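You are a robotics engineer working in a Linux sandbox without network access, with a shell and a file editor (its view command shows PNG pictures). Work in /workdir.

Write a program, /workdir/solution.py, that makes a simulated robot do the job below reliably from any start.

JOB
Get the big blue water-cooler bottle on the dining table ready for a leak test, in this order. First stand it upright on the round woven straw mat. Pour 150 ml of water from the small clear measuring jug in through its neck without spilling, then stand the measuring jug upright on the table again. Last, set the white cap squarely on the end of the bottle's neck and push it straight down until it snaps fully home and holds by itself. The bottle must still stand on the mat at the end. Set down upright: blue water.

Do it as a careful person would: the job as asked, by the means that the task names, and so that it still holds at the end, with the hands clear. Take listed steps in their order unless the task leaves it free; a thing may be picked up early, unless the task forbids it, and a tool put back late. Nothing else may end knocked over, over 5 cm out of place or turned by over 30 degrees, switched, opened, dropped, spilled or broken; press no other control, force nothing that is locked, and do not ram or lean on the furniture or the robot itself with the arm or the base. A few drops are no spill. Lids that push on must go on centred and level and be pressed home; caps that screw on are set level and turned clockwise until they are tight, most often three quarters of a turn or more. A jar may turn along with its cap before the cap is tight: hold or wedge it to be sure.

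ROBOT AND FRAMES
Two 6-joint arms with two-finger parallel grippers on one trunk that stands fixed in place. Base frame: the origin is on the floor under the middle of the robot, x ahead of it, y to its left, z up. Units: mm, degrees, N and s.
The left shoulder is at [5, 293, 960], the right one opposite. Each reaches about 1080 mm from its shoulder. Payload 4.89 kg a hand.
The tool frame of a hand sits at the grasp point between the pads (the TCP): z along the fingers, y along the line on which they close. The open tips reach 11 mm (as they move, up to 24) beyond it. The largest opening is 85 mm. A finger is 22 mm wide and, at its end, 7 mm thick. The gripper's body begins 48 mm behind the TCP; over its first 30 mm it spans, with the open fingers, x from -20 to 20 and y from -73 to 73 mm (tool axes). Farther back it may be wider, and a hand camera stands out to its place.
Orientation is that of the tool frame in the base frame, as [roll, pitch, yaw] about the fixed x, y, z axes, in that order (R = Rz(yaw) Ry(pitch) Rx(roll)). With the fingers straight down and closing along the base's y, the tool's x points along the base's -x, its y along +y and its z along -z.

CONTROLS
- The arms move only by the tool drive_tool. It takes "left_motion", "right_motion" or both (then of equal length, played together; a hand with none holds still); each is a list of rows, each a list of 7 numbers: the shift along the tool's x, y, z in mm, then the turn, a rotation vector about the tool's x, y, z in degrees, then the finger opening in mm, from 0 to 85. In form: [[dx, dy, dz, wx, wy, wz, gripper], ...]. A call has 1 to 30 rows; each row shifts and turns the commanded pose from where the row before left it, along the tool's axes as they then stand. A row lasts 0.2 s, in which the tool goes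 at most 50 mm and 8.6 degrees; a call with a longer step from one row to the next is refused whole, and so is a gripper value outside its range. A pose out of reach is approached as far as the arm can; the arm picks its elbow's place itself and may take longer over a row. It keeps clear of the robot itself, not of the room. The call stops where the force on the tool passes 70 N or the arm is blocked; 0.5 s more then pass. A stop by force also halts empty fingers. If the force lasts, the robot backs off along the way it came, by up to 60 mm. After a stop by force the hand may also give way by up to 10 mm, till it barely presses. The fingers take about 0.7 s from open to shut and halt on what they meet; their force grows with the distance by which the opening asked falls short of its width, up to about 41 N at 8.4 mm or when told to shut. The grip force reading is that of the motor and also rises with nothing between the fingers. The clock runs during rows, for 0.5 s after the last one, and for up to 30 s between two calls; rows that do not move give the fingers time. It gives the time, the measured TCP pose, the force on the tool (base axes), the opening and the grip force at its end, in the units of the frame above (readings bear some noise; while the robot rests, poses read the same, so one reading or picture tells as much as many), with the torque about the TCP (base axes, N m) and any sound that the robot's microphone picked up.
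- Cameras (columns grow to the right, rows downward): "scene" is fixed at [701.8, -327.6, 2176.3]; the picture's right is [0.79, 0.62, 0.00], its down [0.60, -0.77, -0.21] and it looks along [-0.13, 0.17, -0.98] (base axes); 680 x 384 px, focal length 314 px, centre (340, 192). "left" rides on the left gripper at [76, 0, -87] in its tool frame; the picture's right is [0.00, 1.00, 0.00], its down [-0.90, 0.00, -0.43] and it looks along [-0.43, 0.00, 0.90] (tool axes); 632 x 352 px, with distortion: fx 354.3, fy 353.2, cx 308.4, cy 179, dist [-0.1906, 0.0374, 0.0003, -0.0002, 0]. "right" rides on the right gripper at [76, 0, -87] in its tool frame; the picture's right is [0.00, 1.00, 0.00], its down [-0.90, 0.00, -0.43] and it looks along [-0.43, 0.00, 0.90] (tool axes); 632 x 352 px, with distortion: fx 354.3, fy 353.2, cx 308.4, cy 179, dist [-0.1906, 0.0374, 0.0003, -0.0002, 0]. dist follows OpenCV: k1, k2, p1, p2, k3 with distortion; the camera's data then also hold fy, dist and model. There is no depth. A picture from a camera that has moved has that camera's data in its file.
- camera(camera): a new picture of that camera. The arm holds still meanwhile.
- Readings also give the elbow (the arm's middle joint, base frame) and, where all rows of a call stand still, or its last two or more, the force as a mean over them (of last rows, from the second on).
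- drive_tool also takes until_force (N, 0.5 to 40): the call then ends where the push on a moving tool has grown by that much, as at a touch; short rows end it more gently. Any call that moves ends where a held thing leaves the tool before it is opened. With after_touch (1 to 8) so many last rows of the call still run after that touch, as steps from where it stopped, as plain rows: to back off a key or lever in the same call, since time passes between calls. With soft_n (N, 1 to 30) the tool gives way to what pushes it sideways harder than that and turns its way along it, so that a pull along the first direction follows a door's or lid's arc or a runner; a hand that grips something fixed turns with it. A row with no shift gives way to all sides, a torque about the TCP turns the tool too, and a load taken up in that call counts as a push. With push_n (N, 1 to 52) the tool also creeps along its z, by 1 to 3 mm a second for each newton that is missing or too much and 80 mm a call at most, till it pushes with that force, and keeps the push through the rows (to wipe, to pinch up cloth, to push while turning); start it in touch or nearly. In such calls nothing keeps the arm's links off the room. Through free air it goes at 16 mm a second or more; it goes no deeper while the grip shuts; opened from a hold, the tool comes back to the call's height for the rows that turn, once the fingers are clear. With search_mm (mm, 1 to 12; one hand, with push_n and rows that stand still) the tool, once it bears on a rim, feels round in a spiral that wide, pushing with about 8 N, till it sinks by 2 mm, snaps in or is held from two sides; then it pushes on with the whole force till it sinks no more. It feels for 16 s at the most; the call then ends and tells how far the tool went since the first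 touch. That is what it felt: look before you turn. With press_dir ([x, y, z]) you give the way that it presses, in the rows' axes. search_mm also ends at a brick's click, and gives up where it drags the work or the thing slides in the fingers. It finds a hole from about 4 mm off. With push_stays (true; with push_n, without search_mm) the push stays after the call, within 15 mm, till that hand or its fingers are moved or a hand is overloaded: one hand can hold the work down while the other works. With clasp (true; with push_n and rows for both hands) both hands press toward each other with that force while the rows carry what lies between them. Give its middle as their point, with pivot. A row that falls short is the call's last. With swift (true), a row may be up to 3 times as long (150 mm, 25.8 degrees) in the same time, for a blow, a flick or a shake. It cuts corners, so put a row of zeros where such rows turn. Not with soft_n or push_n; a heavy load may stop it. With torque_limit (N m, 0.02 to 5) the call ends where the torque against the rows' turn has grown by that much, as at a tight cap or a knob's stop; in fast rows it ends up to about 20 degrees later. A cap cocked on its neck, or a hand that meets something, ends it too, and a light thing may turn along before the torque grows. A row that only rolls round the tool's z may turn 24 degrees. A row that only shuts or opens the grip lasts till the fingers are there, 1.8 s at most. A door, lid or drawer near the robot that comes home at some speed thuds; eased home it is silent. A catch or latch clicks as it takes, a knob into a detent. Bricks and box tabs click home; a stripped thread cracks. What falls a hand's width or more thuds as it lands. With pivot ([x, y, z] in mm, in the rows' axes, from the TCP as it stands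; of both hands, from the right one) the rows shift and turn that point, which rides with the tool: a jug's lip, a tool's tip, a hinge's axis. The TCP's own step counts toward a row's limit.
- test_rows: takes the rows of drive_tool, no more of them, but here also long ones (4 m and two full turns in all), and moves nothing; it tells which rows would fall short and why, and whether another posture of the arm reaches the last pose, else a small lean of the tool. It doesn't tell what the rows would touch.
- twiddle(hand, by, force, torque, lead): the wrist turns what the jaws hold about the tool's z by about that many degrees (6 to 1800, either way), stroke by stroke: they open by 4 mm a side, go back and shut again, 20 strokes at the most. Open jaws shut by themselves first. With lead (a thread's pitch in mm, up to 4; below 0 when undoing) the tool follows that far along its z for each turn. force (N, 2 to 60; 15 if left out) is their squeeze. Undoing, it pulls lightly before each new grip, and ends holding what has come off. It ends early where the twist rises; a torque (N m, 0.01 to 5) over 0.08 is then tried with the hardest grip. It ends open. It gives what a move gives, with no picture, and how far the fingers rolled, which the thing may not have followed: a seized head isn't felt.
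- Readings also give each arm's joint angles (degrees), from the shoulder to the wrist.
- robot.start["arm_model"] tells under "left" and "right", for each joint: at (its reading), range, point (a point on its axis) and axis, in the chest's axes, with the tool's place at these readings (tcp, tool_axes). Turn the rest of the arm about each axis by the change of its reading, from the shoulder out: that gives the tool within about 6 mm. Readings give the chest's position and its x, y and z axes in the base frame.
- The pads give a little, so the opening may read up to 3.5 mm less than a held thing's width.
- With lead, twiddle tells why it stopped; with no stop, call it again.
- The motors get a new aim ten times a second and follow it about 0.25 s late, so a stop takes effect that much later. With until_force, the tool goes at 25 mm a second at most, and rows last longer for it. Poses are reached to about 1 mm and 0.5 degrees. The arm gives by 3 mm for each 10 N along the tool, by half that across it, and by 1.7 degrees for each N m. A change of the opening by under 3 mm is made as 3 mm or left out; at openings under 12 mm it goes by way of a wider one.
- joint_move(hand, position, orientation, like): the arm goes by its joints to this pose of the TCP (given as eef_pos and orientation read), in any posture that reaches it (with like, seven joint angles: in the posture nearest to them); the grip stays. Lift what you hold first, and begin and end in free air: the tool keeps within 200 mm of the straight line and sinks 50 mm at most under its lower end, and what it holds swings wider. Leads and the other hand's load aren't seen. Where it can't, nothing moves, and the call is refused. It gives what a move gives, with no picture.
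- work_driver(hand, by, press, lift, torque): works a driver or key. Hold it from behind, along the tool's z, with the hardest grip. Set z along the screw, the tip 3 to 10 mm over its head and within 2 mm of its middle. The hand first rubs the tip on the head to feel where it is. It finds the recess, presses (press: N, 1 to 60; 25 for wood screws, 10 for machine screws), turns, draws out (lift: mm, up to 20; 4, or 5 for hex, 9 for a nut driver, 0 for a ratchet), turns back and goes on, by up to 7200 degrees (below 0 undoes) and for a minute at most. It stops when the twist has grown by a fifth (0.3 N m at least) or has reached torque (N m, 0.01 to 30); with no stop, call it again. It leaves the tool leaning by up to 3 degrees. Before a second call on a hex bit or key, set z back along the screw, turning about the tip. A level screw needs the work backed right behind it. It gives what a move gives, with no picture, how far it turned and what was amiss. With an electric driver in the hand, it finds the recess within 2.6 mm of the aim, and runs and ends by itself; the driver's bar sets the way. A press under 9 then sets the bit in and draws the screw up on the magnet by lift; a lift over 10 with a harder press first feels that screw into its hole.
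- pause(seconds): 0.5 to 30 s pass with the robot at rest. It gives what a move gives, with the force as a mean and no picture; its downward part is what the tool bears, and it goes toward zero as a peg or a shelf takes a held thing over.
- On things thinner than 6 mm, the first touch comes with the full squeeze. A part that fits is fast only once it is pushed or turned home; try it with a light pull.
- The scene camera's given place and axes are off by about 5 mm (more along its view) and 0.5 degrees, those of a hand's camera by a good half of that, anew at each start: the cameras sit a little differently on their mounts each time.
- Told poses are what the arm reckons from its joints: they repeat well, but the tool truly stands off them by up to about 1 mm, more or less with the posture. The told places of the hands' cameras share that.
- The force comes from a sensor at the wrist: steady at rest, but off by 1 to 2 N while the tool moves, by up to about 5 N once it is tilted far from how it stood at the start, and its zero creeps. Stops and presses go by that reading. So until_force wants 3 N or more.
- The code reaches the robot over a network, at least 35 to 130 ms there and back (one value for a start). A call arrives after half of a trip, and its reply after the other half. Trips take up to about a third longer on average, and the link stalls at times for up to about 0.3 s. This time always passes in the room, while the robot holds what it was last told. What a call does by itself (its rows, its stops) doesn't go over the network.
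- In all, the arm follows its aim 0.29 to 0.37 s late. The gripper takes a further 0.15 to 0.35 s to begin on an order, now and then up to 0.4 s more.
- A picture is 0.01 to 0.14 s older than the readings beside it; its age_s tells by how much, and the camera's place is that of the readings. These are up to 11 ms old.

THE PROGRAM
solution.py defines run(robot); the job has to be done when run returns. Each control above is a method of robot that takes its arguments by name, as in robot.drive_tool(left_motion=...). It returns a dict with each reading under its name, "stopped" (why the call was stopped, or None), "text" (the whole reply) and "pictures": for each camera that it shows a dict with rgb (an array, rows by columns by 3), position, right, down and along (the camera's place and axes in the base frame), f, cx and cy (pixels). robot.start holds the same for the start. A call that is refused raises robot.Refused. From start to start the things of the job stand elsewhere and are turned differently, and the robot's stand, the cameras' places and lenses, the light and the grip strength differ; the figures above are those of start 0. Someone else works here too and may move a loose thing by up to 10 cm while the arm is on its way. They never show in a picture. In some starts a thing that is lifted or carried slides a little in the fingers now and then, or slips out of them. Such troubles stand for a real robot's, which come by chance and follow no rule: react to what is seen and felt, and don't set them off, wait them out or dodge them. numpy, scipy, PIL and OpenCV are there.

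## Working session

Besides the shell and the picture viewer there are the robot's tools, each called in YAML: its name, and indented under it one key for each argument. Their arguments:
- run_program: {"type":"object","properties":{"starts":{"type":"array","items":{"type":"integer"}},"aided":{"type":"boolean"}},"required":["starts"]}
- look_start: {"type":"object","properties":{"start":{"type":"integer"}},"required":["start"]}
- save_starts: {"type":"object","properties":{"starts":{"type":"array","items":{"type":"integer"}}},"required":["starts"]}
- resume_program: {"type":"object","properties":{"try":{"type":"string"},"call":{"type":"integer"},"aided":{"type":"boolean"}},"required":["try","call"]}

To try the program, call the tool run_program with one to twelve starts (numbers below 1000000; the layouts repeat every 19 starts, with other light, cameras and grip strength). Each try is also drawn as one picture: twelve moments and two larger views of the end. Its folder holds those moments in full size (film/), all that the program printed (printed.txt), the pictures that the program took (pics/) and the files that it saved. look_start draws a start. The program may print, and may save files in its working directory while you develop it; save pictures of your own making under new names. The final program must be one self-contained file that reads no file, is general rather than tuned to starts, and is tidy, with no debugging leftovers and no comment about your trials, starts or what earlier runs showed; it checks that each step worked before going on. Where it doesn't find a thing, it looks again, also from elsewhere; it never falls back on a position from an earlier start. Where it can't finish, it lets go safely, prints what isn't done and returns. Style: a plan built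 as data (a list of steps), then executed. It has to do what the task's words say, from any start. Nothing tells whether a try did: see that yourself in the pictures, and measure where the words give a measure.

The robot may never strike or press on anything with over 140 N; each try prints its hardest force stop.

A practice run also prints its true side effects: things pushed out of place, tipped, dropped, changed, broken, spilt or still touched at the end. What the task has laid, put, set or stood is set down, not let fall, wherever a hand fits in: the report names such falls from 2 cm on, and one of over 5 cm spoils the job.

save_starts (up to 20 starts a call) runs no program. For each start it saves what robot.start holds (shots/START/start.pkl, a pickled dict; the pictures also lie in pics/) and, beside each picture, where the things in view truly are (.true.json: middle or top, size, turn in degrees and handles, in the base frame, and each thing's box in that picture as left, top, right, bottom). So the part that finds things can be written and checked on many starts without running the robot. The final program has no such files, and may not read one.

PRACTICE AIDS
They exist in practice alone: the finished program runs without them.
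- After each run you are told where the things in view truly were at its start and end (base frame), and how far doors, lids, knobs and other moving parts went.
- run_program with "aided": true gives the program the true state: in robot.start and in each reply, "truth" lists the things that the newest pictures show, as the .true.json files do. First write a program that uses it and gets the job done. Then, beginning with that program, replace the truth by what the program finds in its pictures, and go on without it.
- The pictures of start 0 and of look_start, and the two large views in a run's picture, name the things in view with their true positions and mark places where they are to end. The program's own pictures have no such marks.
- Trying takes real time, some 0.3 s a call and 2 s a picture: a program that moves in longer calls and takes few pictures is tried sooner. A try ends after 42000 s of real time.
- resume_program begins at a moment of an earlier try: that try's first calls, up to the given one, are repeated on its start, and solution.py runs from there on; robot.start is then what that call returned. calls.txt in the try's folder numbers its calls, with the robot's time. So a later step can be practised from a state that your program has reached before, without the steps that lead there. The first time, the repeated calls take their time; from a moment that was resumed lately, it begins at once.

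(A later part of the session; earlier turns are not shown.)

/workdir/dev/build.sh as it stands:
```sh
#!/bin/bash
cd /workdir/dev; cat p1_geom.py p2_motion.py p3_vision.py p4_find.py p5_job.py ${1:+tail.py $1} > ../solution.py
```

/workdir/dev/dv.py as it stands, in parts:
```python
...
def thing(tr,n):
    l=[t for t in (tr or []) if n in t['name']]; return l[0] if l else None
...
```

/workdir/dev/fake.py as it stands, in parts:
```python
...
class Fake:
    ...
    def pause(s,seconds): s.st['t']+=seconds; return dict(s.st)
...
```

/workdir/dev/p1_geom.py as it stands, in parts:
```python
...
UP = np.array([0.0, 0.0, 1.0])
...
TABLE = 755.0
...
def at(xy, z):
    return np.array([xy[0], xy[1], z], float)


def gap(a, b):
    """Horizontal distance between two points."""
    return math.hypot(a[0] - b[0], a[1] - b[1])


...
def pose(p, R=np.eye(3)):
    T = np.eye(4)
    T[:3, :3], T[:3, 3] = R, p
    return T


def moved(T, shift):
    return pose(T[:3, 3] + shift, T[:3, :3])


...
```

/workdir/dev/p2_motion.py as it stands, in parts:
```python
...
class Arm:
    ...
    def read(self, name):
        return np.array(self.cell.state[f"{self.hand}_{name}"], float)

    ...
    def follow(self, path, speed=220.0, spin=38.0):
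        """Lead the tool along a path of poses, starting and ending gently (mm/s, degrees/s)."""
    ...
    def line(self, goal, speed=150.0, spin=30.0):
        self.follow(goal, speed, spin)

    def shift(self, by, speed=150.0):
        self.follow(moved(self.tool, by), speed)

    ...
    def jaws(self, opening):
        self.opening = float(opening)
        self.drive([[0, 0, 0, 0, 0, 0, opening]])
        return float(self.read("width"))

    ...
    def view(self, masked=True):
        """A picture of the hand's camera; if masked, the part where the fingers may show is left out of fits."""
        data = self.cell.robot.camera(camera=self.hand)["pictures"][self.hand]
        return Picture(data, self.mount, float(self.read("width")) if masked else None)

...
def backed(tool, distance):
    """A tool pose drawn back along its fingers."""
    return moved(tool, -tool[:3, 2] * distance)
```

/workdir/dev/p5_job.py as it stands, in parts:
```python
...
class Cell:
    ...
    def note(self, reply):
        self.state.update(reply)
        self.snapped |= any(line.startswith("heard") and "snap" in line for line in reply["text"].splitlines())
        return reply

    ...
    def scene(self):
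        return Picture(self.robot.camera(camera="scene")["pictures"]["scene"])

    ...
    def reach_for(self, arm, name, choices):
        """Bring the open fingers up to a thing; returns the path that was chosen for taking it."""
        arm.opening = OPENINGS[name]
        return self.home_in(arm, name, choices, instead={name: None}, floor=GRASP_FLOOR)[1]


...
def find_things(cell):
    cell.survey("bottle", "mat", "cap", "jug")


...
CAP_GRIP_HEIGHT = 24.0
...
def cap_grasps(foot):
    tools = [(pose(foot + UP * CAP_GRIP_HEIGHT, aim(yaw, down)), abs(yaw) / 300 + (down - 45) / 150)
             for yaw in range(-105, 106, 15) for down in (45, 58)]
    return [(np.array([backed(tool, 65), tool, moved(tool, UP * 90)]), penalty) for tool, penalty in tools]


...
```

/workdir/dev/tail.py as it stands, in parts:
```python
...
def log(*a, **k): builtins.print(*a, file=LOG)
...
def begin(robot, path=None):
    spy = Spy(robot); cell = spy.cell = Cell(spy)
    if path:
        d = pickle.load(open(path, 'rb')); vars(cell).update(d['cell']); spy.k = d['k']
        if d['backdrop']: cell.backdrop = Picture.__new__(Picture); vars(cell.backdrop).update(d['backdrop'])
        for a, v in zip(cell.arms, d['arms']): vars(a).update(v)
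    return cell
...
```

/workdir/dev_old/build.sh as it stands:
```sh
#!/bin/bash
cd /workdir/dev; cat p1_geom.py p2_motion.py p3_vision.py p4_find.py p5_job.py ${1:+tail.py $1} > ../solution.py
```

View /workdir/pics/j33b.png

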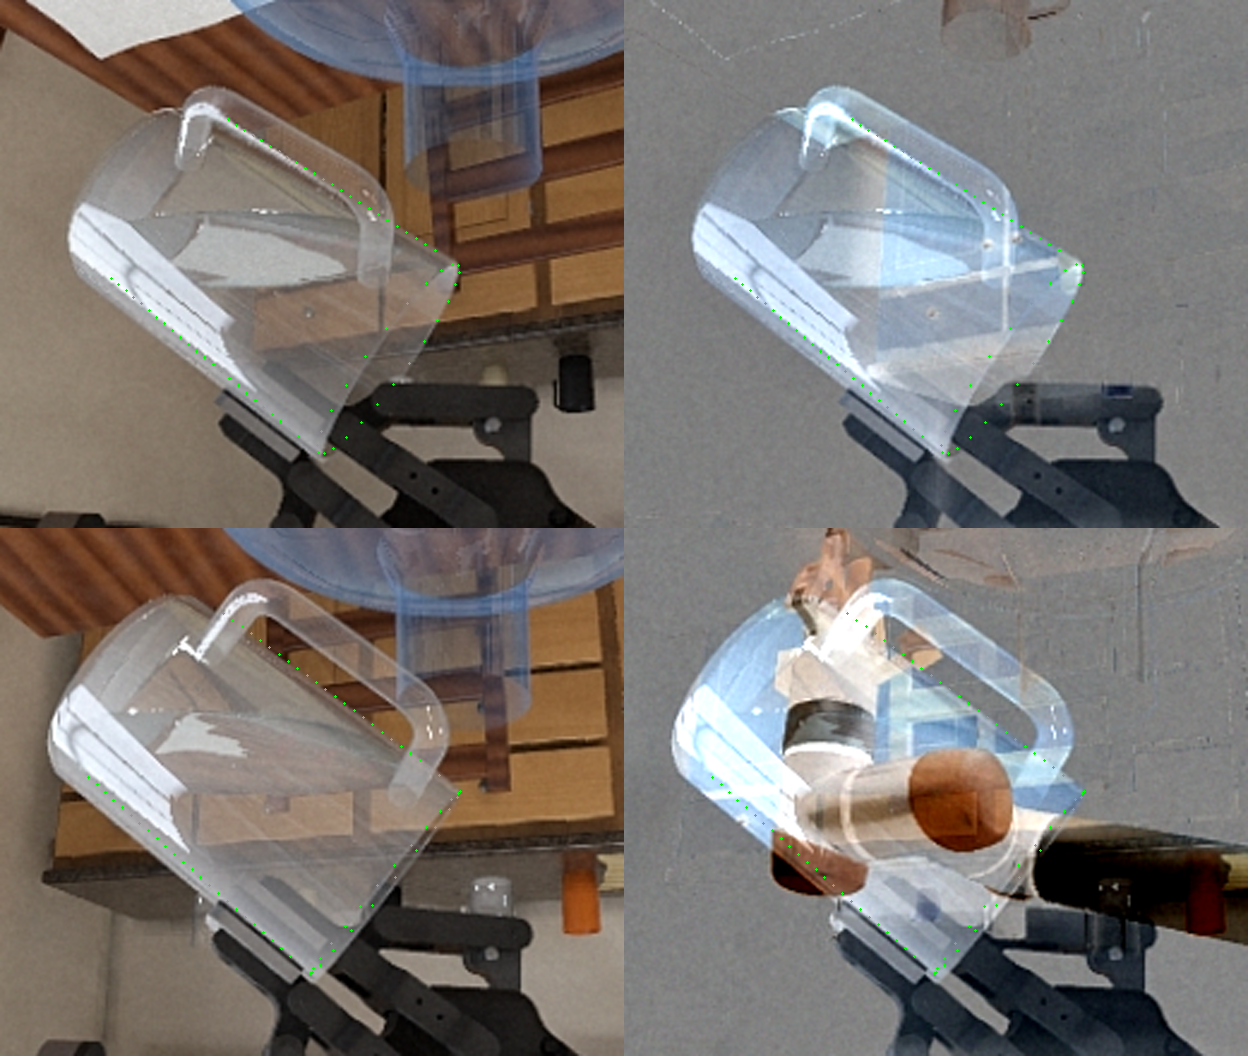

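run_program:
  starts: [116,120,127,114,134,135,136,137,139,141,146,151]
  aided: true

```text
start 116: the program ran to its end; ended at 190 s after 77 calls; force stops 0; side effects: none; picture: runs/037_start116/film.png
truly, at the start (base frame, mm): five-gallon water jug middle [555.0, -233.0, 994.0], turned 92.0 degrees; woven place mat middle [541.0, 72.0, 757.0], turned -36.0 degrees; measuring jug middle [522.0, 363.0, 818.0], turned 49.0 degrees; dining table top [650.0, 100.0, 755.0], turned 90.0 degrees
truly, at the end (base frame, mm): five-gallon water jug middle [536.0, 69.0, 998.0], turned 93.0 degrees; woven place mat middle [541.0, 72.0, 757.0], turned -36.0 degrees; measuring jug middle [523.0, 361.0, 818.0], turned 58.0 degrees; dining table top [650.0, 100.0, 755.0], turned 90.0 degrees; water jug cap middle [536.0, 69.0, 1224.0], turned 77.0 degrees
About 151 ml have been poured.
The bottle stands on the mat, filled and capped.

start 120: the program ran to its end; ended at 202 s after 78 calls; force stops 0; side effects: none; picture: runs/037_start120/film.png
truly, at the start (base frame, mm): five-gallon water jug middle [568.0, -312.0, 994.0], turned 94.0 degrees; woven place mat middle [766.0, 38.0, 757.0], turned -27.0 degrees; measuring jug middle [535.0, 363.0, 818.0], turned 128.0 degrees; dining table top [650.0, 100.0, 755.0], turned 90.0 degrees
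truly, at the end (base frame, mm): five-gallon water jug middle [770.0, 40.0, 998.0], turned 94.0 degrees; woven place mat middle [766.0, 38.0, 757.0], turned -27.0 degrees; measuring jug middle [538.0, 364.0, 818.0], turned 132.0 degrees; dining table top [650.0, 100.0, 755.0], turned 90.0 degrees; water jug cap middle [770.0, 40.0, 1224.0], turned 89.0 degrees
About 150 ml have been poured.
The bottle stands on the mat, filled and capped.

start 127: the program ran to its end; ended at 312 s after 126 calls; force stops 0; side effects: none; picture: runs/037_start127/film.png
truly, at the start (base frame, mm): five-gallon water jug middle [678.0, -230.0, 994.0], turned -154.0 degrees; woven place mat middle [542.0, 144.0, 757.0], turned -24.0 degrees; measuring jug middle [774.0, 430.0, 818.0], turned -167.0 degrees; dining table top [650.0, 50.0, 755.0], turned 90.0 degrees
truly, at the end (base frame, mm): five-gallon water jug middle [539.0, 152.0, 998.0], turned -155.0 degrees; woven place mat middle [542.0, 144.0, 757.0], turned -24.0 degrees; measuring jug middle [772.0, 429.0, 818.0], turned 174.0 degrees; dining table top [650.0, 50.0, 755.0], turned 90.0 degrees; water jug cap middle [539.0, 152.0, 1224.0], turned 138.0 degrees
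Could not stand the bottle on the mat: the bottle does not hang in the fingers.
Could not bring the jug to the neck: the jug is not seen over the neck.
About 152 ml have been poured.
The bottle stands on the mat, filled and capped.

start 114: the program ran to its end; ended at 206 s after 79 calls; force stops 0; side effects: none; picture: runs/037_start114/film.png
truly, at the start (base frame, mm): five-gallon water jug middle [666.0, -368.0, 994.0], turned -11.0 degrees; woven place mat middle [595.0, 107.0, 757.0], turned -166.0 degrees; measuring jug middle [739.0, 502.0, 818.0], turned 59.0 degrees; dining table top [650.0, 50.0, 755.0], turned 90.0 degrees
truly, at the end (base frame, mm): five-gallon water jug middle [604.0, 101.0, 998.0], turned -11.0 degrees; woven place mat middle [595.0, 107.0, 757.0], turned -166.0 degrees; measuring jug middle [744.0, 501.0, 818.0], turned 63.0 degrees; dining table top [650.0, 50.0, 755.0], turned 90.0 degrees; water jug cap middle [604.0, 101.0, 1224.0], turned 91.0 degrees
About 148 ml have been poured.
The bottle stands on the mat, filled and capped.

start 134: the program ran to its end; ended at 239 s after 90 calls; force stops 0; side effects: none; picture: runs/037_start134/film.png
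truly, at the start (base frame, mm): five-gallon water jug middle [624.0, -378.0, 994.0], turned -91.0 degrees; woven place mat middle [543.0, 124.0, 757.0], turned 121.0 degrees; measuring jug middle [713.0, 481.0, 818.0], turned 114.0 degrees; dining table top [650.0, 0.0, 755.0], turned 90.0 degrees
truly, at the end (base frame, mm): five-gallon water jug middle [543.0, 122.0, 998.0], turned -91.0 degrees; woven place mat middle [543.0, 124.0, 757.0], turned 121.0 degrees; measuring jug middle [716.0, 479.0, 818.0], turned 116.0 degrees; dining table top [650.0, 0.0, 755.0], turned 90.0 degrees; water jug cap middle [543.0, 122.0, 1224.0], turned 104.0 degrees
About 150 ml have been poured.
The bottle stands on the mat, filled and capped.

start 135: the program ran to its end; ended at 196 s after 77 calls; force stops 0; side effects: water jug/cap tipped; picture: runs/037_start135/film.png
truly, at the start (base frame, mm): five-gallon water jug middle [555.0, -233.0, 994.0], turned 92.0 degrees; woven place mat middle [541.0, 72.0, 757.0], turned -36.0 degrees; measuring jug middle [522.0, 363.0, 818.0], turned 49.0 degrees; dining table top [650.0, 100.0, 755.0], turned 90.0 degrees
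truly, at the end (base frame, mm): five-gallon water jug middle [535.0, 72.0, 998.0], turned 98.0 degrees; woven place mat middle [541.0, 72.0, 757.0], turned -37.0 degrees; measuring jug middle [526.0, 365.0, 818.0], turned 49.0 degrees; dining table top [650.0, 100.0, 755.0], turned 90.0 degrees
About 150 ml have been poured.
Could not bring the cap to the neck: the left arm was stopped: stopped in row 12 (left hand): the held thing left the tool; the commanded pose is now the measured one.
Could not take the cap: the cap is out of the left hand's reach.
Could not take the cap: the cap is out of the left hand's reach.
Could not take the cap: the cap is out of the left hand's reach.
Could not take the cap: the cap is out of the left hand's reach.
Could not take the cap: the cap is out of the left hand's reach.
Not done: take the cap; bring the cap to the neck; set the cap on the neck; press the cap home; check the capped bottle.

start 136: the program ran to its end; ended at 218 s after 82 calls; force stops 0; side effects: water jug/cap tipped; picture: runs/037_start136/film.png
truly, at the start (base frame, mm): five-gallon water jug middle [664.0, -179.0, 994.0], turned -104.0 degrees; woven place mat middle [641.0, 235.0, 757.0], turned 76.0 degrees; measuring jug middle [535.0, 507.0, 818.0], turned -118.0 degrees; dining table top [650.0, 50.0, 755.0], turned 90.0 degrees
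truly, at the end (base frame, mm): five-gallon water jug middle [642.0, 225.0, 998.0], turned -104.0 degrees; woven place mat middle [641.0, 235.0, 757.0], turned 76.0 degrees; measuring jug middle [537.0, 506.0, 818.0], turned -121.0 degrees; dining table top [650.0, 50.0, 755.0], turned 90.0 degrees; water jug cap middle [802.0, 312.0, 771.0], turned 93.0 degrees; white napkin middle [1048.0, 350.0, 756.0], its own corners [[1191.0, 180.0, 757.0], [1216.0, 482.0, 756.0], [913.0, 512.0, 758.0], [893.0, 214.0, 755.0]], 100% lying open
About 150 ml have been poured.
Could not bring the cap to the neck: the left arm was stopped: stopped in row 11 (left hand): the held thing left the tool; the commanded pose is now the measured one.
Could not take the cap: the cap is out of the left hand's reach.
Could not take the cap: the cap is out of the left hand's reach.
Could not take the cap: the cap is out of the left hand's reach.
Could not take the cap: the cap is out of the left hand's reach.
Could not take the cap: the cap is out of the left hand's reach.
Not done: take the cap; bring the cap to the neck; set the cap on the neck; press the cap home; check the capped bottle.

start 137: the program ran to its end; ended at 408 s after 148 calls; force stops 0; side effects: none; picture: runs/037_start137/film.png
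truly, at the start (base frame, mm): five-gallon water jug middle [544.0, -150.0, 994.0], turned 172.0 degrees; woven place mat middle [575.0, 194.0, 757.0], turned -23.0 degrees; measuring jug middle [487.0, 460.0, 818.0], turned -137.0 degrees; dining table top [650.0, 50.0, 755.0], turned 90.0 degrees
truly, at the end (base frame, mm): five-gallon water jug middle [568.0, 197.0, 998.0], turned 175.0 degrees; woven place mat middle [575.0, 194.0, 757.0], turned -23.0 degrees; measuring jug middle [493.0, 460.0, 818.0], turned -138.0 degrees; dining table top [650.0, 50.0, 755.0], turned 90.0 degrees; water jug cap middle [568.0, 197.0, 1224.0], turned 75.0 degrees
About 149 ml have been poured.
Could not set the cap on the neck: the neck is not where it was measured.
About 150 ml have been poured.
The bottle stands on the mat, filled and capped.

start 139: the program ran to its end; ended at 200 s after 79 calls; force stops 0; side effects: none; picture: runs/037_start139/film.png
truly, at the start (base frame, mm): five-gallon water jug middle [568.0, -312.0, 994.0], turned 95.0 degrees; woven place mat middle [766.0, 38.0, 757.0], turned -27.0 degrees; measuring jug middle [535.0, 363.0, 818.0], turned 128.0 degrees; dining table top [650.0, 100.0, 755.0], turned 90.0 degrees
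truly, at the end (base frame, mm): five-gallon water jug middle [754.0, 38.0, 998.0], turned 97.0 degrees; woven place mat middle [766.0, 38.0, 757.0], turned -27.0 degrees; measuring jug middle [538.0, 363.0, 818.0], turned 137.0 degrees; dining table top [650.0, 100.0, 755.0], turned 90.0 degrees; water jug cap middle [754.0, 38.0, 1224.0], turned 79.0 degrees
About 153 ml have been poured.
The bottle stands on the mat, filled and capped.

start 141: the program ran to its end; ended at 235 s after 90 calls; force stops 0; side effects: none; picture: runs/037_start141/film.png
truly, at the start (base frame, mm): five-gallon water jug middle [701.0, -328.0, 994.0], turned 4.0 degrees; woven place mat middle [572.0, 167.0, 757.0], turned 36.0 degrees; measuring jug middle [474.0, 538.0, 818.0], turned 99.0 degrees; dining table top [650.0, 0.0, 755.0], turned 90.0 degrees
truly, at the end (base frame, mm): five-gallon water jug middle [567.0, 156.0, 998.0], turned 8.0 degrees; woven place mat middle [572.0, 167.0, 757.0], turned 36.0 degrees; measuring jug middle [476.0, 534.0, 818.0], turned 111.0 degrees; dining table top [650.0, 0.0, 755.0], turned 90.0 degrees; water jug cap middle [567.0, 156.0, 1224.0], turned 73.0 degrees
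About 152 ml have been poured.
The bottle stands on the mat, filled and capped.

start 146: the program ran to its end; ended at 229 s after 91 calls; force stops 0; side effects: none; picture: runs/037_start146/film.png
truly, at the start (base frame, mm): five-gallon water jug middle [678.0, -230.0, 994.0], turned -154.0 degrees; woven place mat middle [542.0, 144.0, 757.0], turned -24.0 degrees; measuring jug middle [774.0, 431.0, 818.0], turned -167.0 degrees; dining table top [650.0, 50.0, 755.0], turned 90.0 degrees
truly, at the end (base frame, mm): five-gallon water jug middle [555.0, 143.0, 998.0], turned -159.0 degrees; woven place mat middle [542.0, 144.0, 757.0], turned -24.0 degrees; measuring jug middle [772.0, 430.0, 818.0], turned -176.0 degrees; dining table top [650.0, 50.0, 755.0], turned 90.0 degrees; water jug cap middle [555.0, 143.0, 1224.0], turned 134.0 degrees
About 153 ml have been poured.
The bottle stands on the mat, filled and capped.

start 151: the program ran to its end; ended at 247 s after 98 calls; force stops 0; side effects: none; picture: runs/037_start151/film.png
truly, at the start (base frame, mm): five-gallon water jug middle [640.0, -108.0, 994.0], turned 9.0 degrees; woven place mat middle [596.0, 287.0, 757.0], turned 13.0 degrees; measuring jug middle [568.0, 529.0, 818.0], turned -34.0 degrees; dining table top [700.0, 50.0, 755.0], turned 90.0 degrees
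truly, at the end (base frame, mm): five-gallon water jug middle [597.0, 288.0, 998.0], turned 9.0 degrees; woven place mat middle [596.0, 287.0, 757.0], turned 13.0 degrees; measuring jug middle [565.0, 530.0, 818.0], turned -39.0 degrees; dining table top [700.0, 50.0, 755.0], turned 90.0 degrees; water jug cap middle [597.0, 288.0, 1224.0], turned 78.0 degrees
About 149 ml have been poured.
The bottle stands on the mat, filled and capped.
```

```bash
cd /workdir/runs; for d in 037_*; do echo "== $d $(grep -c 'first touch' $d/log.txt) $(grep -E '^(put_jug|check_result)' $d/log.txt | awk '{printf "%s ", $5}')"; grep -E "leant|Could not|thud|left the tool" $d/log.txt | cut -c1-150; done
```

```text
== 037_start114 1 151.6 205.6 
== 037_start116 1 133.6 189.8 
== 037_start120 1 145.8 201.8 
== 037_start127 1 257.9 311.5 
Could not stand the bottle on the mat: the bottle does not hang in the fingers.
Could not bring the jug to the neck: the jug is not seen over the neck.
== 037_start134 1 183.8 238.4 
== 037_start135 0 139.4 
       166.8 ['heard: thud', 'stopped in row 12 (left hand): the held thing left the tool; the commanded pose is now the measured one']
Could not bring the cap to the neck: the left arm was stopped: stopped in row 12 (left hand): the held thing left the tool; the commanded pose is now 
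Could not take the cap: the cap is out of the left hand's reach.
Could not take the cap: the cap is out of the left hand's reach.
Could not take the cap: the cap is out of the left hand's reach.
Could not take the cap: the cap is out of the left hand's reach.
Could not take the cap: the cap is out of the left hand's reach.
== 037_start136 0 182.7 
       208.8 ['heard: thud', 'stopped in row 11 (left hand): the held thing left the tool; the commanded pose is now the measured one']
Could not bring the cap to the neck: the left arm was stopped: stopped in row 11 (left hand): the held thing left the tool; the commanded pose is now 
Could not take the cap: the cap is out of the left hand's reach.
Could not take the cap: the cap is out of the left hand's reach.
Could not take the cap: the cap is out of the left hand's reach.
Could not take the cap: the cap is out of the left hand's reach.
Could not take the cap: the cap is out of the left hand's reach.
== 037_start137 6 172.5 408.2 
Could not set the cap on the neck: the neck is not where it was measured.
== 037_start139 1 146.3 200.1 
== 037_start141 1 179.6 235.0 
== 037_start146 1 175.5 228.5 
== 037_start151 2 178.5 246.6 
```

```bash
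cd /workdir/runs; for s in 135 136; do echo == $s; grep -E -A3 "^check_amount" 037_start$s/log.txt | cut -c1-170; grep -E "^make_room|^true_camera" 037_start$s/log.txt | cut -c1-60; ls 037_start$s/st_*take_cap*; done; echo == 137; sed -n '/^check_amount/,$p' 037_start137/log.txt | cut -c1-210 | head -60
```

```text
== 135
check_amount call 58 t 149.7 wall 687 {'bottle': [1.4, 0.1], 'mat': [2.2, -3.5], 'cap': [1.3, 0.4], 'jug': [1.9, -0.6]}
take_cap call 63 t 163.6 wall 718 {'bottle': [1.4, 0.1], 'mat': [2.2, -3.5], 'jug': [1.9, -0.6]}
       166.8 ['heard: thud', 'stopped in row 12 (left hand): the held thing left the tool; the commanded pose is now the measured one']
Could not bring the cap to the neck: the left arm was stopped: stopped in row 12 (left hand): the held thing left the tool; the commanded pose is now the measured one.
true_camera call 8 t 21.6 wall 34 {'bottle': [-5.4, 1.9], 'm
make_room call 12 t 30.0 wall 49 {'bottle': [-5.4, 1.9], 'ma
037_start135/st_063_take_cap.pkl
== 136
check_amount call 71 t 193.1 wall 954 {'bottle': [2.9, -0.6], 'mat': [4.6, -3.4], 'cap': [-0.6, 1.9], 'jug': [3.5, 0.2]}
take_cap call 76 t 206.1 wall 983 {'bottle': [2.9, -0.6], 'mat': [4.6, -3.4], 'jug': [3.5, 0.2]}
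       208.8 ['heard: thud', 'stopped in row 11 (left hand): the held thing left the tool; the commanded pose is now the measured one']
Could not bring the cap to the neck: the left arm was stopped: stopped in row 11 (left hand): the held thing left the tool; the commanded pose is now the measured one.
true_camera call 8 t 21.5 wall 47 {'bottle': [5.8, 10.6], 'm
make_room call 24 t 61.0 wall 135 {'bottle': [5.8, 10.6], 'm
037_start136/st_076_take_cap.pkl
== 137
check_amount call 69 t 180.7 wall 981 {'bottle': [-1.0, 1.2], 'mat': [2.1, -1.9], 'cap': [-0.5, 3.6], 'jug': [0.3, 1.5]}
take_cap call 74 t 193.5 wall 1011 {'bottle': [-1.0, 1.2], 'mat': [2.1, -1.9], 'jug': [0.3, 1.5]}
bring_cap call 75 t 197.8 wall 1023 {'bottle': [-1.0, 1.2], 'mat': [2.1, -1.9], 'jug': [0.3, 1.5]}
      motion (9, 14, 12) (array([ 2.6, -1.1,  1.3]), array([ 3.3,  0.9, -0. ])) cpu 0.13
      motion (5, 10, 0.5) (array([-3.3, -0.2,  0. ]), array([ 0.,  0., -0.])) cpu 0.08
       201.8 ["stopped in row 3 (left hand): the force on the tool changed by as much as was asked; the commanded pose now lies on the row's line, as far along as the tool got"]
       203.1 ["stopped in row 3 (left hand): the force on the tool changed by as much as was asked; the commanded pose now lies on the row's line, as far along as the tool got"]
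       220.4 ['the left tool went since the first touch: [0.6, -4.2, -1.1]']
    push 6 t 220.4 [ 569.5  194.2 1260. ] [-178.1  -48.5  -78. ] F [1.4 0.8 6. ] M [ 23.  -6. -14.] w 61.2 27.9
      motion (9, 14, 12) (array([-0.8,  0.3,  2. ]), array([-0.6, -0.1, -0. ])) cpu 0.11
      motion (5, 10, 0.5) (array([-2.1,  2.6, -0.1]), array([ 0.,  0., -0.])) cpu 0.09
       226.9 ["stopped in row 3 (left hand): the force on the tool changed by as much as was asked; the commanded pose now lies on the row's line, as far along as the tool got"]
       228.0 ["stopped in row 3 (left hand): the force on the tool changed by as much as was asked; the commanded pose now lies on the row's line, as far along as the tool got"]
       245.3 ['the left tool went since the first touch: [0.4, -5.0, -0.9]']
    push 6 t 245.3 [ 569.4  194.4 1259.9] [-177.3  -47.9  -79.4] F [1.6 0.8 6.4] M [ 23.  -7. -14.] w 60.8 28.2
      motion (9, 14, 12) (array([ 0.2, -0.1, -0.7]), array([0.4, 0.1, 0. ])) cpu 0.09
      motion (5, 10, 0.5) (array([-2.9,  0.9, -0. ]), array([0., 0., 0.])) cpu 0.06
       251.7 ["stopped in row 3 (left hand): the force on the tool changed by as much as was asked; the commanded pose now lies on the row's line, as far along as the tool got"]
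       252.8 ["stopped in row 3 (left hand): the force on the tool changed by as much as was asked; the commanded pose now lies on the row's line, as far along as the tool got"]
       270.1 ['the left tool went since the first touch: [-5.5, -2.0, 1.3]']
    push 6 t 270.1 [ 563.3  192.6 1262.4] [-179.   -47.9  -78.8] F [ 2.9 -0.3  4.8] M [ 37.  -1. -22.] w 60.8 27.9
Could not set the cap on the neck: the neck is not where it was measured.
       282.1 ["stopped in row 11 (left hand): the force on the tool changed by as much as was asked; the commanded pose now lies on the row's line, as far along as the tool got"]
gauge_neck call 107 t 301.4 wall 1354 {'bottle': [-1.0, 1.3], 'mat': [2.1, -1.9], 'jug': [0.3, 1.5]}
watch_neck call 109 t 307.1 wall 1366 {'bottle': [-1.0, 1.3], 'mat': [2.1, -1.9], 'jug': [0.3, 1.5]}
About 150 ml have been poured.
check_amount call 113 t 317.3 wall 1387 {'bottle': [-1.0, 1.3], 'mat': [2.1, -1.9], 'cap': [-0.3, 1.9], 'jug': [0.5, 1.2]}
take_cap call 118 t 329.9 wall 1418 {'bottle': [-1.0, 1.3], 'mat': [2.1, -1.9], 'jug': [0.5, 1.2]}
bring_cap call 119 t 334.2 wall 1432 {'bottle': [-1.0, 1.3], 'mat': [2.1, -1.9], 'jug': [0.5, 1.2]}
      motion (9, 14, 12) (array([ 2.1, -0.9,  1.7]), array([ 3.1,  0.8, -0. ])) cpu 0.09
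      motion (5, 10, 0.5) (array([-2.6,  0.6,  0.1]), array([ 0.,  0., -0.])) cpu 0.06
       338.2 ["stopped in row 3 (left hand): the force on the tool changed by as much as was asked; the commanded pose now lies on the row's line, as far along as the tool got"]
       339.4 ["stopped in row 3 (left hand): the force on the tool changed by as much as was asked; the commanded pose now lies on the row's line, as far along as the tool got"]
       345.0 ['the left tool went since the first touch: [2.4, 0.1, -18.9]', 'stopped in row 2 (left hand): it sank and bears again, or is held from two sides; the commanded pose is now the measured one']
    push 6 t 345.0 [ 569.3  199.6 1242.6] [-179.4  -48.5  -75.6] F [ 1.3 -2.6 -2.2] M [ 41.  17. -16.] w 60.8 28.1
      motion (9, 14, 12) (array([-1. ,  0.4,  2. ]), array([-0.2, -0. , -0. ])) cpu 0.1
      motion (5, 10, 0.5) (array([-2.1,  2.1, -0. ]), array([0., 0., 0.])) cpu 0.07
       351.8 ["stopped in row 4 (left hand): the force on the tool changed by as much as was asked; the commanded pose now lies on the row's line, as far along as the tool got"]
       352.9 ["stopped in row 3 (left hand): the force on the tool changed by as much as was asked; the commanded pose now lies on the row's line, as far along as the tool got"]
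       364.7 ['the left tool went since the first touch: [3.0, -2.0, -22.5]', 'stopped in row 2 (left hand): it sank and bears again, or is held from two sides; the commanded pose is now the measured one']
    push 6 t 364.7 [ 570.   199.5 1237.6] [179.5 -47.2 -75.6] F [ 1.1 -2.4  0.6] M [ 29.  10. -19.] w 60.8 28.4
      motion (9, 14, 12) (array([ 0.1, -0.1, -0.6]), array([ 0.3,  0.1, -0. ])) cpu 0.1
      motion (5, 10, 0.5) (array([-2.3,  1.1,  0.1]), array([0., 0., 0.])) cpu 0.06
       371.4 ["stopped in row 3 (left hand): the force on the tool changed by as much as was asked; the commanded pose now lies on the row's line, as far along as the tool got"]
       372.5 ["stopped in row 3 (left hand): the force on the tool changed by as much as was asked; the commanded pose now lies on the row's line, as far along as the tool got"]
       392.7 ['the left tool went since the first touch: [0.1, 4.2, -28.4]', 'stopped in row 2 (left hand): it sank and bears again, or is held from two sides; the commanded pose is now the measured one']
    push 6 t 392.7 [ 567.4  199.4 1233.3] [-179.7  -47.4  -77.9] F [ 1.1 -2.9  1.4] M [ 39.  12. -16.] w 60.8 28.3
seat_cap call 141 t 396.1 wall 1648 {'bottle': [-2.0, 1.3], 'mat': [2.1, -1.9], 'cap': [248.5, 121.1], 'jug': [0.5, 1.2]}
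    cap ([571.0, 198.0, 1290.0], 2, [1273.0, 1307.0]) neck [ 569.   198.3 1237. ]
      motion (9, 14, 9) (array([-1.1,  0.5,  1.3]), array([0.4, 0.8, 0. ])) cpu 0.11
       403.4 ["stopped in row 6 (left hand): the force on the tool changed by as much as was asked; the commanded pose now lies on the row's line, as far along as the tool got"]
       405.3 ['heard: snap']
    push 32 t 405.3 [ 569.2  198.  1263.4] [-179.2    0.1 -105. ] F [ 4.3 -2.6 29.2] M [-3.  2.  2.] w 0.0 18.5
press_cap call 147 t 408.2 wall 1679 {'bottle': [1.0, 1.3], 'mat': [2.1, -1.9], 'cap': [251.5, 122.1], 'jug': [0.5, 1.2]}
      motion (9, 14, 9) (array([-1.3,  0.6, -0.1]), array([0.9, 2. , 0. ])) cpu 0.09
check_result call 148 t 408.2 wall 1680 {'bottle': [1.0, 1.3], 'mat': [2.1, -1.9], 'cap': [251.5, 122.1], 'jug': [0.5, 1.2]}
    cap ([568.0, 197.0, 1224.0], 0, [1208.0, 1240.0]) neck [ 569.   198.3 1237. ]
The bottle stands on the mat, filled and capped.
```

```bash
cd /workdir/runs; echo "all 'left the tool' with thud / step"; for f in 022_*/log.txt 024_*/log.txt 028_*/log.txt 037_*/log.txt; do grep -H "Could not.*left the tool\|Could not.*between the fingers\|does not hang" $f | cut -c1-130; done | sed 's/log.txt:Could not//; s/the left arm was stopped: stopped in//'; grep -H "slip" 0{22,24,28,37}_*/log.txt | awk '{print}' | sed 's/log.txt://' | cut -c1-90 | head -5
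```

```text
all 'left the tool' with thud / step
022_start29/ take the jug:  row 8 (left hand): the held thing left the tool; 
022_start32/ take the cap:  row 8 (left hand): the held thing left the tool; 
022_start33/ take the cap:  row 6 (left hand): the held thing left the tool; 
024_start119/ stand the bottle on the mat: the bottle does not hang in the fingers.
024_start119/ take the jug:  row 8 (left hand): the held thing left the tool;
024_start120/ take the cap:  row 9 (left hand): the held thing left the tool;
024_start120/ take the cap:  row 6 (left hand): the held thing left the tool;
024_start127/ make room for the bottle:  row 9 (left hand): the held thing le
024_start127/ make room for the bottle:  row 7 (left hand): the held thing le
024_start127/ make room for the bottle:  row 7 (left hand): the held thing le
024_start127/ make room for the bottle:  row 6 (left hand): the held thing le
024_start127/ make room for the bottle:  row 6 (left hand): the held thing le
028_start116/ bring the cap to the neck:  row 8 (left hand): the held thing l
028_start121/ take the jug:  row 10 (left hand): the held thing left the tool
028_start126/ stand the bottle on the mat: the bottle does not hang in the fingers.
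028_start138/ take the jug:  row 8 (left hand): the held thing left the tool;
037_start127/ stand the bottle on the mat: the bottle does not hang in the fingers.
037_start135/ bring the cap to the neck:  row 12 (left hand): the held thing 
037_start136/ bring the cap to the neck:  row 11 (left hand): the held thing 
022_start21/    slip [-0.  -3.1  1.9] [-0.  0. -0.]
022_start22/    slip [ 0.  -1.6  3. ] [0. 0. 0.]
022_start23/    slip [-0.  -3.5  4.2] [ 0. -0. -0.]
022_start24/    slip [-0.  -0.5  1.4] [-0.  0.  0.]
022_start25/    slip [0.  1.9 3.6] [-0.  0. -0.]
```

```bash
cd /workdir/dev; cat > e19.py <<'EOF'
def run(robot):
    cell = begin(robot); arm = cell.left
    find_things(cell)
    home = cell.place['cap'].copy()
    def cap():
        arm.view(); t = thing(cell.robot.truth, ' cap')
        if t is None: cell.scene(); t = thing(cell.robot.truth, ' cap')
        return t
    path = cell.reach_for(arm, "cap", lambda: cap_grasps(cell.place["cap"]))
    R = path[1][:3, :3]
    rng = np.random.default_rng(int(abs(home[0] * 1000)) % 9999)
    for S in [float(s) for _ in range(3) for s in rng.permutation([58, 56, 54.5, 53, 51.5])]:
        t = cap()
        if t is None or t['tilt'] > 10 or gap(t['centre'], home) > 150: log('lost', t and (t['centre'], t['tilt'])); return
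        tool = pose(at(t['centre'], TABLE + CAP_GRIP_HEIGHT), R)
        arm.opening = 80.
        arm.follow([backed(tool, 50), tool], 120)
        arm.jaws(S); ws = [(float(arm.read('width')), float(arm.read('grip_force')))]
        for i in range(2): cell.note(cell.robot.pause(seconds=0.5)); ws.append((float(arm.read('width')), float(arm.read('grip_force'))))
        ws = np.array(ws); out = 'ok'
        rel0 = np.array(cap()['centre']) - arm.tool[:3, 3]
        up = pose(home + UP * (CAP_GRIP_HEIGHT + 45), R)
        try:
            arm.shift(UP * 45, 150)
            out = 'carry'
            arm.follow([moved(up, [0, 70, 0]), moved(up, [0, -70, 0]), moved(up, [0, 70, 0]), moved(up, [0, -70, 0]), moved(up, [0, 70, 0]), up], 230)
            out = 'ok'
        except Trouble as e: out = 'LEFT in ' + ('lift' if out == 'ok' else out)
        t = cap(); rel = t and np.array(t['centre']) - arm.tool[:3, 3] - rel0
        log('T', S, 'w %.1f +-%.1f g %.1f' % (ws[:, 0].mean(), np.ptp(ws[:, 0]), ws[:, 1].mean()), out, 'rel', rel, 'tilt', t and t['tilt'], 'end', arm.read('width'), arm.read('grip_force'))
        if t and t['centre'][2] > 785:
            try: arm.shift(-UP * (t['centre'][2] - 772), 80)
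            except Trouble: pass
        arm.jaws(80); arm.line(backed(arm.tool, 55), 200)
EOF
./build.sh e19.py
```

```text
(no output)
```

run_program:
  starts: [116,135,136,9,119,121,138,127,29,32,33,126]
  aided: true

```text
start 116: the program ran to its end; ended at 291 s after 183 calls; force stops 0; side effects: none; picture: runs/038_start116/film.png
truly, at the start (base frame, mm): five-gallon water jug middle [555.0, -233.0, 994.0], turned 92.0 degrees; woven place mat middle [541.0, 72.0, 757.0], turned -36.0 degrees; measuring jug middle [522.0, 363.0, 818.0], turned 49.0 degrees; dining table top [650.0, 100.0, 755.0], turned 90.0 degrees
truly, at the end (base frame, mm): five-gallon water jug middle [555.0, -233.0, 994.0], turned 92.0 degrees; woven place mat middle [541.0, 72.0, 757.0], turned -36.0 degrees; measuring jug middle [522.0, 363.0, 818.0], turned 49.0 degrees; dining table top [650.0, 100.0, 755.0], turned 90.0 degrees; water jug cap middle [866.0, 264.0, 771.0], turned 93.0 degrees; white napkin middle [1048.0, 400.0, 755.0], its own corners [[1192.0, 231.0, 757.0], [1215.0, 532.0, 756.0], [913.0, 561.0, 758.0], [893.0, 260.0, 755.0]], 100% lying open

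start 135: the program ran to its end; ended at 297 s after 179 calls; force stops 0; side effects: none; picture: runs/038_start135/film.png
truly, at the start (base frame, mm): five-gallon water jug middle [555.0, -233.0, 994.0], turned 92.0 degrees; woven place mat middle [541.0, 72.0, 757.0], turned -36.0 degrees; measuring jug middle [522.0, 363.0, 818.0], turned 49.0 degrees; dining table top [650.0, 100.0, 755.0], turned 90.0 degrees
truly, at the end (base frame, mm): five-gallon water jug middle [555.0, -233.0, 994.0], turned 92.0 degrees; woven place mat middle [541.0, 72.0, 757.0], turned -36.0 degrees; measuring jug middle [522.0, 363.0, 818.0], turned 49.0 degrees; dining table top [650.0, 100.0, 755.0], turned 90.0 degrees; water jug cap middle [842.0, 251.0, 771.0], turned 145.0 degrees; white napkin middle [1048.0, 400.0, 756.0], its own corners [[1191.0, 230.0, 757.0], [1216.0, 532.0, 756.0], [913.0, 562.0, 758.0], [893.0, 264.0, 755.0]], 100% lying open

start 136: the program ran to its end; ended at 298 s after 183 calls; force stops 0; side effects: none; picture: runs/038_start136/film.png
truly, at the start (base frame, mm): five-gallon water jug middle [664.0, -179.0, 994.0], turned -104.0 degrees; woven place mat middle [641.0, 235.0, 757.0], turned 76.0 degrees; measuring jug middle [535.0, 507.0, 818.0], turned -118.0 degrees; dining table top [650.0, 50.0, 755.0], turned 90.0 degrees
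truly, at the end (base frame, mm): five-gallon water jug middle [664.0, -179.0, 994.0], turned -104.0 degrees; woven place mat middle [641.0, 235.0, 757.0], turned 76.0 degrees; measuring jug middle [535.0, 507.0, 818.0], turned -118.0 degrees; dining table top [650.0, 50.0, 755.0], turned 90.0 degrees; water jug cap middle [859.0, 216.0, 771.0], turned 78.0 degrees; white napkin middle [1048.0, 350.0, 755.0], its own corners [[1191.0, 180.0, 757.0], [1216.0, 482.0, 756.0], [913.0, 512.0, 758.0], [891.0, 211.0, 756.0]], 100% lying open

start 9: the program ran to its end; ended at 289 s after 181 calls; force stops 0; side effects: none; picture: runs/038_start9/film.png
truly, at the start (base frame, mm): five-gallon water jug middle [640.0, -276.0, 994.0], turned 51.0 degrees; woven place mat middle [566.0, 123.0, 757.0], turned 10.0 degrees; measuring jug middle [577.0, 513.0, 818.0], turned -82.0 degrees; dining table top [650.0, 100.0, 755.0], turned 90.0 degrees
truly, at the end (base frame, mm): five-gallon water jug middle [640.0, -276.0, 994.0], turned 51.0 degrees; woven place mat middle [566.0, 123.0, 757.0], turned 10.0 degrees; measuring jug middle [577.0, 513.0, 818.0], turned -82.0 degrees; dining table top [650.0, 100.0, 755.0], turned 90.0 degrees; water jug cap middle [858.0, 250.0, 771.0], turned 92.0 degrees; white napkin middle [1048.0, 400.0, 755.0], its own corners [[1191.0, 230.0, 757.0], [1216.0, 532.0, 756.0], [913.0, 562.0, 758.0], [891.0, 261.0, 756.0]], 100% lying open

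start 119: the program ran to its end; ended at 295 s after 183 calls; force stops 0; side effects: none; picture: runs/038_start119/film.png
truly, at the start (base frame, mm): five-gallon water jug middle [657.0, -197.0, 994.0], turned -18.0 degrees; woven place mat middle [559.0, 181.0, 757.0], turned -142.0 degrees; measuring jug middle [735.0, 410.0, 818.0], turned -5.0 degrees; dining table top [650.0, 50.0, 755.0], turned 90.0 degrees
truly, at the end (base frame, mm): five-gallon water jug middle [657.0, -197.0, 994.0], turned -18.0 degrees; woven place mat middle [559.0, 181.0, 757.0], turned -142.0 degrees; measuring jug middle [735.0, 410.0, 818.0], turned -5.0 degrees; dining table top [650.0, 50.0, 755.0], turned 90.0 degrees; water jug cap middle [857.0, 199.0, 771.0], turned 93.0 degrees; white napkin middle [1048.0, 350.0, 756.0], its own corners [[1191.0, 180.0, 757.0], [1216.0, 482.0, 756.0], [913.0, 512.0, 758.0], [893.0, 214.0, 755.0]], 100% lying open

start 121: the program ran to its end; ended at 310 s after 182 calls; force stops 0; side effects: none; picture: runs/038_start121/film.png
truly, at the start (base frame, mm): five-gallon water jug middle [736.0, -382.0, 994.0], turned -92.0 degrees; woven place mat middle [552.0, 26.0, 757.0], turned 155.0 degrees; measuring jug middle [499.0, 394.0, 818.0], turned -127.0 degrees; dining table top [650.0, 50.0, 755.0], turned 90.0 degrees
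truly, at the end (base frame, mm): five-gallon water jug middle [736.0, -382.0, 994.0], turned -92.0 degrees; woven place mat middle [552.0, 26.0, 757.0], turned 155.0 degrees; measuring jug middle [499.0, 394.0, 818.0], turned -127.0 degrees; dining table top [650.0, 50.0, 755.0], turned 90.0 degrees; water jug cap middle [863.0, 200.0, 771.0], turned 131.0 degrees; white napkin middle [1048.0, 350.0, 755.0], its own corners [[1191.0, 180.0, 757.0], [1216.0, 482.0, 756.0], [913.0, 512.0, 758.0], [892.0, 212.0, 756.0]], 100% lying open

start 138: the program ran to its end; ended at 283 s after 177 calls; force stops 0; side effects: none; picture: runs/038_start138/film.png
truly, at the start (base frame, mm): five-gallon water jug middle [657.0, -197.0, 994.0], turned -18.0 degrees; woven place mat middle [559.0, 181.0, 757.0], turned -142.0 degrees; measuring jug middle [735.0, 410.0, 818.0], turned -5.0 degrees; dining table top [650.0, 50.0, 755.0], turned 90.0 degrees
truly, at the end (base frame, mm): five-gallon water jug middle [657.0, -197.0, 994.0], turned -18.0 degrees; woven place mat middle [559.0, 181.0, 757.0], turned -142.0 degrees; measuring jug middle [735.0, 410.0, 818.0], turned -5.0 degrees; dining table top [650.0, 50.0, 755.0], turned 90.0 degrees; water jug cap middle [838.0, 179.0, 771.0], turned 68.0 degrees; white napkin middle [1048.0, 350.0, 755.0], its own corners [[1191.0, 181.0, 757.0], [1216.0, 483.0, 756.0], [913.0, 513.0, 758.0], [891.0, 211.0, 756.0]], 100% lying open

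start 127: the program ran to its end; ended at 261 s after 173 calls; force stops 0; side effects: none; picture: runs/038_start127/film.png
truly, at the start (base frame, mm): five-gallon water jug middle [678.0, -230.0, 994.0], turned -154.0 degrees; woven place mat middle [542.0, 144.0, 757.0], turned -24.0 degrees; measuring jug middle [774.0, 430.0, 818.0], turned -167.0 degrees; dining table top [650.0, 50.0, 755.0], turned 90.0 degrees
truly, at the end (base frame, mm): five-gallon water jug middle [678.0, -230.0, 994.0], turned -154.0 degrees; woven place mat middle [542.0, 144.0, 757.0], turned -24.0 degrees; measuring jug middle [774.0, 430.0, 818.0], turned -167.0 degrees; dining table top [650.0, 50.0, 755.0], turned 90.0 degrees; water jug cap middle [852.0, 212.0, 771.0], turned 74.0 degrees; white napkin middle [1048.0, 350.0, 756.0], its own corners [[1191.0, 180.0, 757.0], [1216.0, 482.0, 756.0], [913.0, 512.0, 758.0], [893.0, 214.0, 755.0]], 100% lying open

start 29: the program ran to its end; ended at 280 s after 179 calls; force stops 0; side effects: none; picture: runs/038_start29/film.png
truly, at the start (base frame, mm): five-gallon water jug middle [668.0, -297.0, 994.0], turned 64.0 degrees; woven place mat middle [541.0, 53.0, 757.0], turned -106.0 degrees; measuring jug middle [812.0, 549.0, 818.0], turned -22.0 degrees; dining table top [650.0, 50.0, 755.0], turned 90.0 degrees
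truly, at the end (base frame, mm): five-gallon water jug middle [668.0, -297.0, 994.0], turned 64.0 degrees; woven place mat middle [541.0, 53.0, 757.0], turned -106.0 degrees; measuring jug middle [812.0, 549.0, 818.0], turned -22.0 degrees; dining table top [650.0, 50.0, 755.0], turned 90.0 degrees; water jug cap middle [844.0, 196.0, 771.0], turned 78.0 degrees; white napkin middle [1048.0, 350.0, 756.0], its own corners [[1191.0, 181.0, 757.0], [1216.0, 483.0, 756.0], [913.0, 513.0, 758.0], [893.0, 214.0, 755.0]], 100% lying open

start 32: the program ran to its end; ended at 297 s after 183 calls; force stops 0; side effects: none; picture: runs/038_start32/film.png
truly, at the start (base frame, mm): five-gallon water jug middle [678.0, -230.0, 994.0], turned -154.0 degrees; woven place mat middle [542.0, 144.0, 757.0], turned -24.0 degrees; measuring jug middle [774.0, 431.0, 818.0], turned -167.0 degrees; dining table top [650.0, 50.0, 755.0], turned 90.0 degrees
truly, at the end (base frame, mm): five-gallon water jug middle [678.0, -230.0, 994.0], turned -154.0 degrees; woven place mat middle [542.0, 144.0, 757.0], turned -24.0 degrees; measuring jug middle [774.0, 431.0, 818.0], turned -167.0 degrees; dining table top [650.0, 50.0, 755.0], turned 90.0 degrees; water jug cap middle [840.0, 185.0, 771.0], turned 85.0 degrees; white napkin middle [1048.0, 350.0, 756.0], its own corners [[1191.0, 181.0, 757.0], [1216.0, 483.0, 756.0], [913.0, 513.0, 758.0], [893.0, 214.0, 755.0]], 100% lying open

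start 33: the program ran to its end; ended at 308 s after 183 calls; force stops 0; side effects: none; picture: runs/038_start33/film.png
truly, at the start (base frame, mm): five-gallon water jug middle [581.0, -278.0, 994.0], turned 119.0 degrees; woven place mat middle [553.0, 145.0, 757.0], turned 112.0 degrees; measuring jug middle [788.0, 480.0, 818.0], turned 166.0 degrees; dining table top [650.0, 50.0, 755.0], turned 90.0 degrees
truly, at the end (base frame, mm): five-gallon water jug middle [581.0, -278.0, 994.0], turned 119.0 degrees; woven place mat middle [553.0, 145.0, 757.0], turned 112.0 degrees; measuring jug middle [788.0, 480.0, 818.0], turned 166.0 degrees; dining table top [650.0, 50.0, 755.0], turned 90.0 degrees; water jug cap middle [851.0, 198.0, 771.0], turned 86.0 degrees; white napkin middle [1048.0, 350.0, 756.0], its own corners [[1191.0, 180.0, 757.0], [1216.0, 482.0, 756.0], [913.0, 512.0, 758.0], [893.0, 214.0, 755.0]], 100% lying open

start 126: the program ran to its end; ended at 300 s after 180 calls; force stops 0; side effects: none; picture: runs/038_start126/film.png
truly, at the start (base frame, mm): five-gallon water jug middle [721.0, -367.0, 994.0], turned 85.0 degrees; woven place mat middle [551.0, 124.0, 757.0], turned 102.0 degrees; measuring jug middle [756.0, 503.0, 818.0], turned 133.0 degrees; dining table top [650.0, 50.0, 755.0], turned 90.0 degrees
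truly, at the end (base frame, mm): five-gallon water jug middle [721.0, -367.0, 994.0], turned 85.0 degrees; woven place mat middle [551.0, 124.0, 757.0], turned 102.0 degrees; measuring jug middle [756.0, 503.0, 818.0], turned 133.0 degrees; dining table top [650.0, 50.0, 755.0], turned 90.0 degrees; water jug cap middle [842.0, 207.0, 771.0], turned 57.0 degrees; white napkin middle [1048.0, 350.0, 756.0], its own corners [[1191.0, 181.0, 757.0], [1216.0, 483.0, 756.0], [913.0, 513.0, 758.0], [893.0, 214.0, 755.0]], 100% lying open
```

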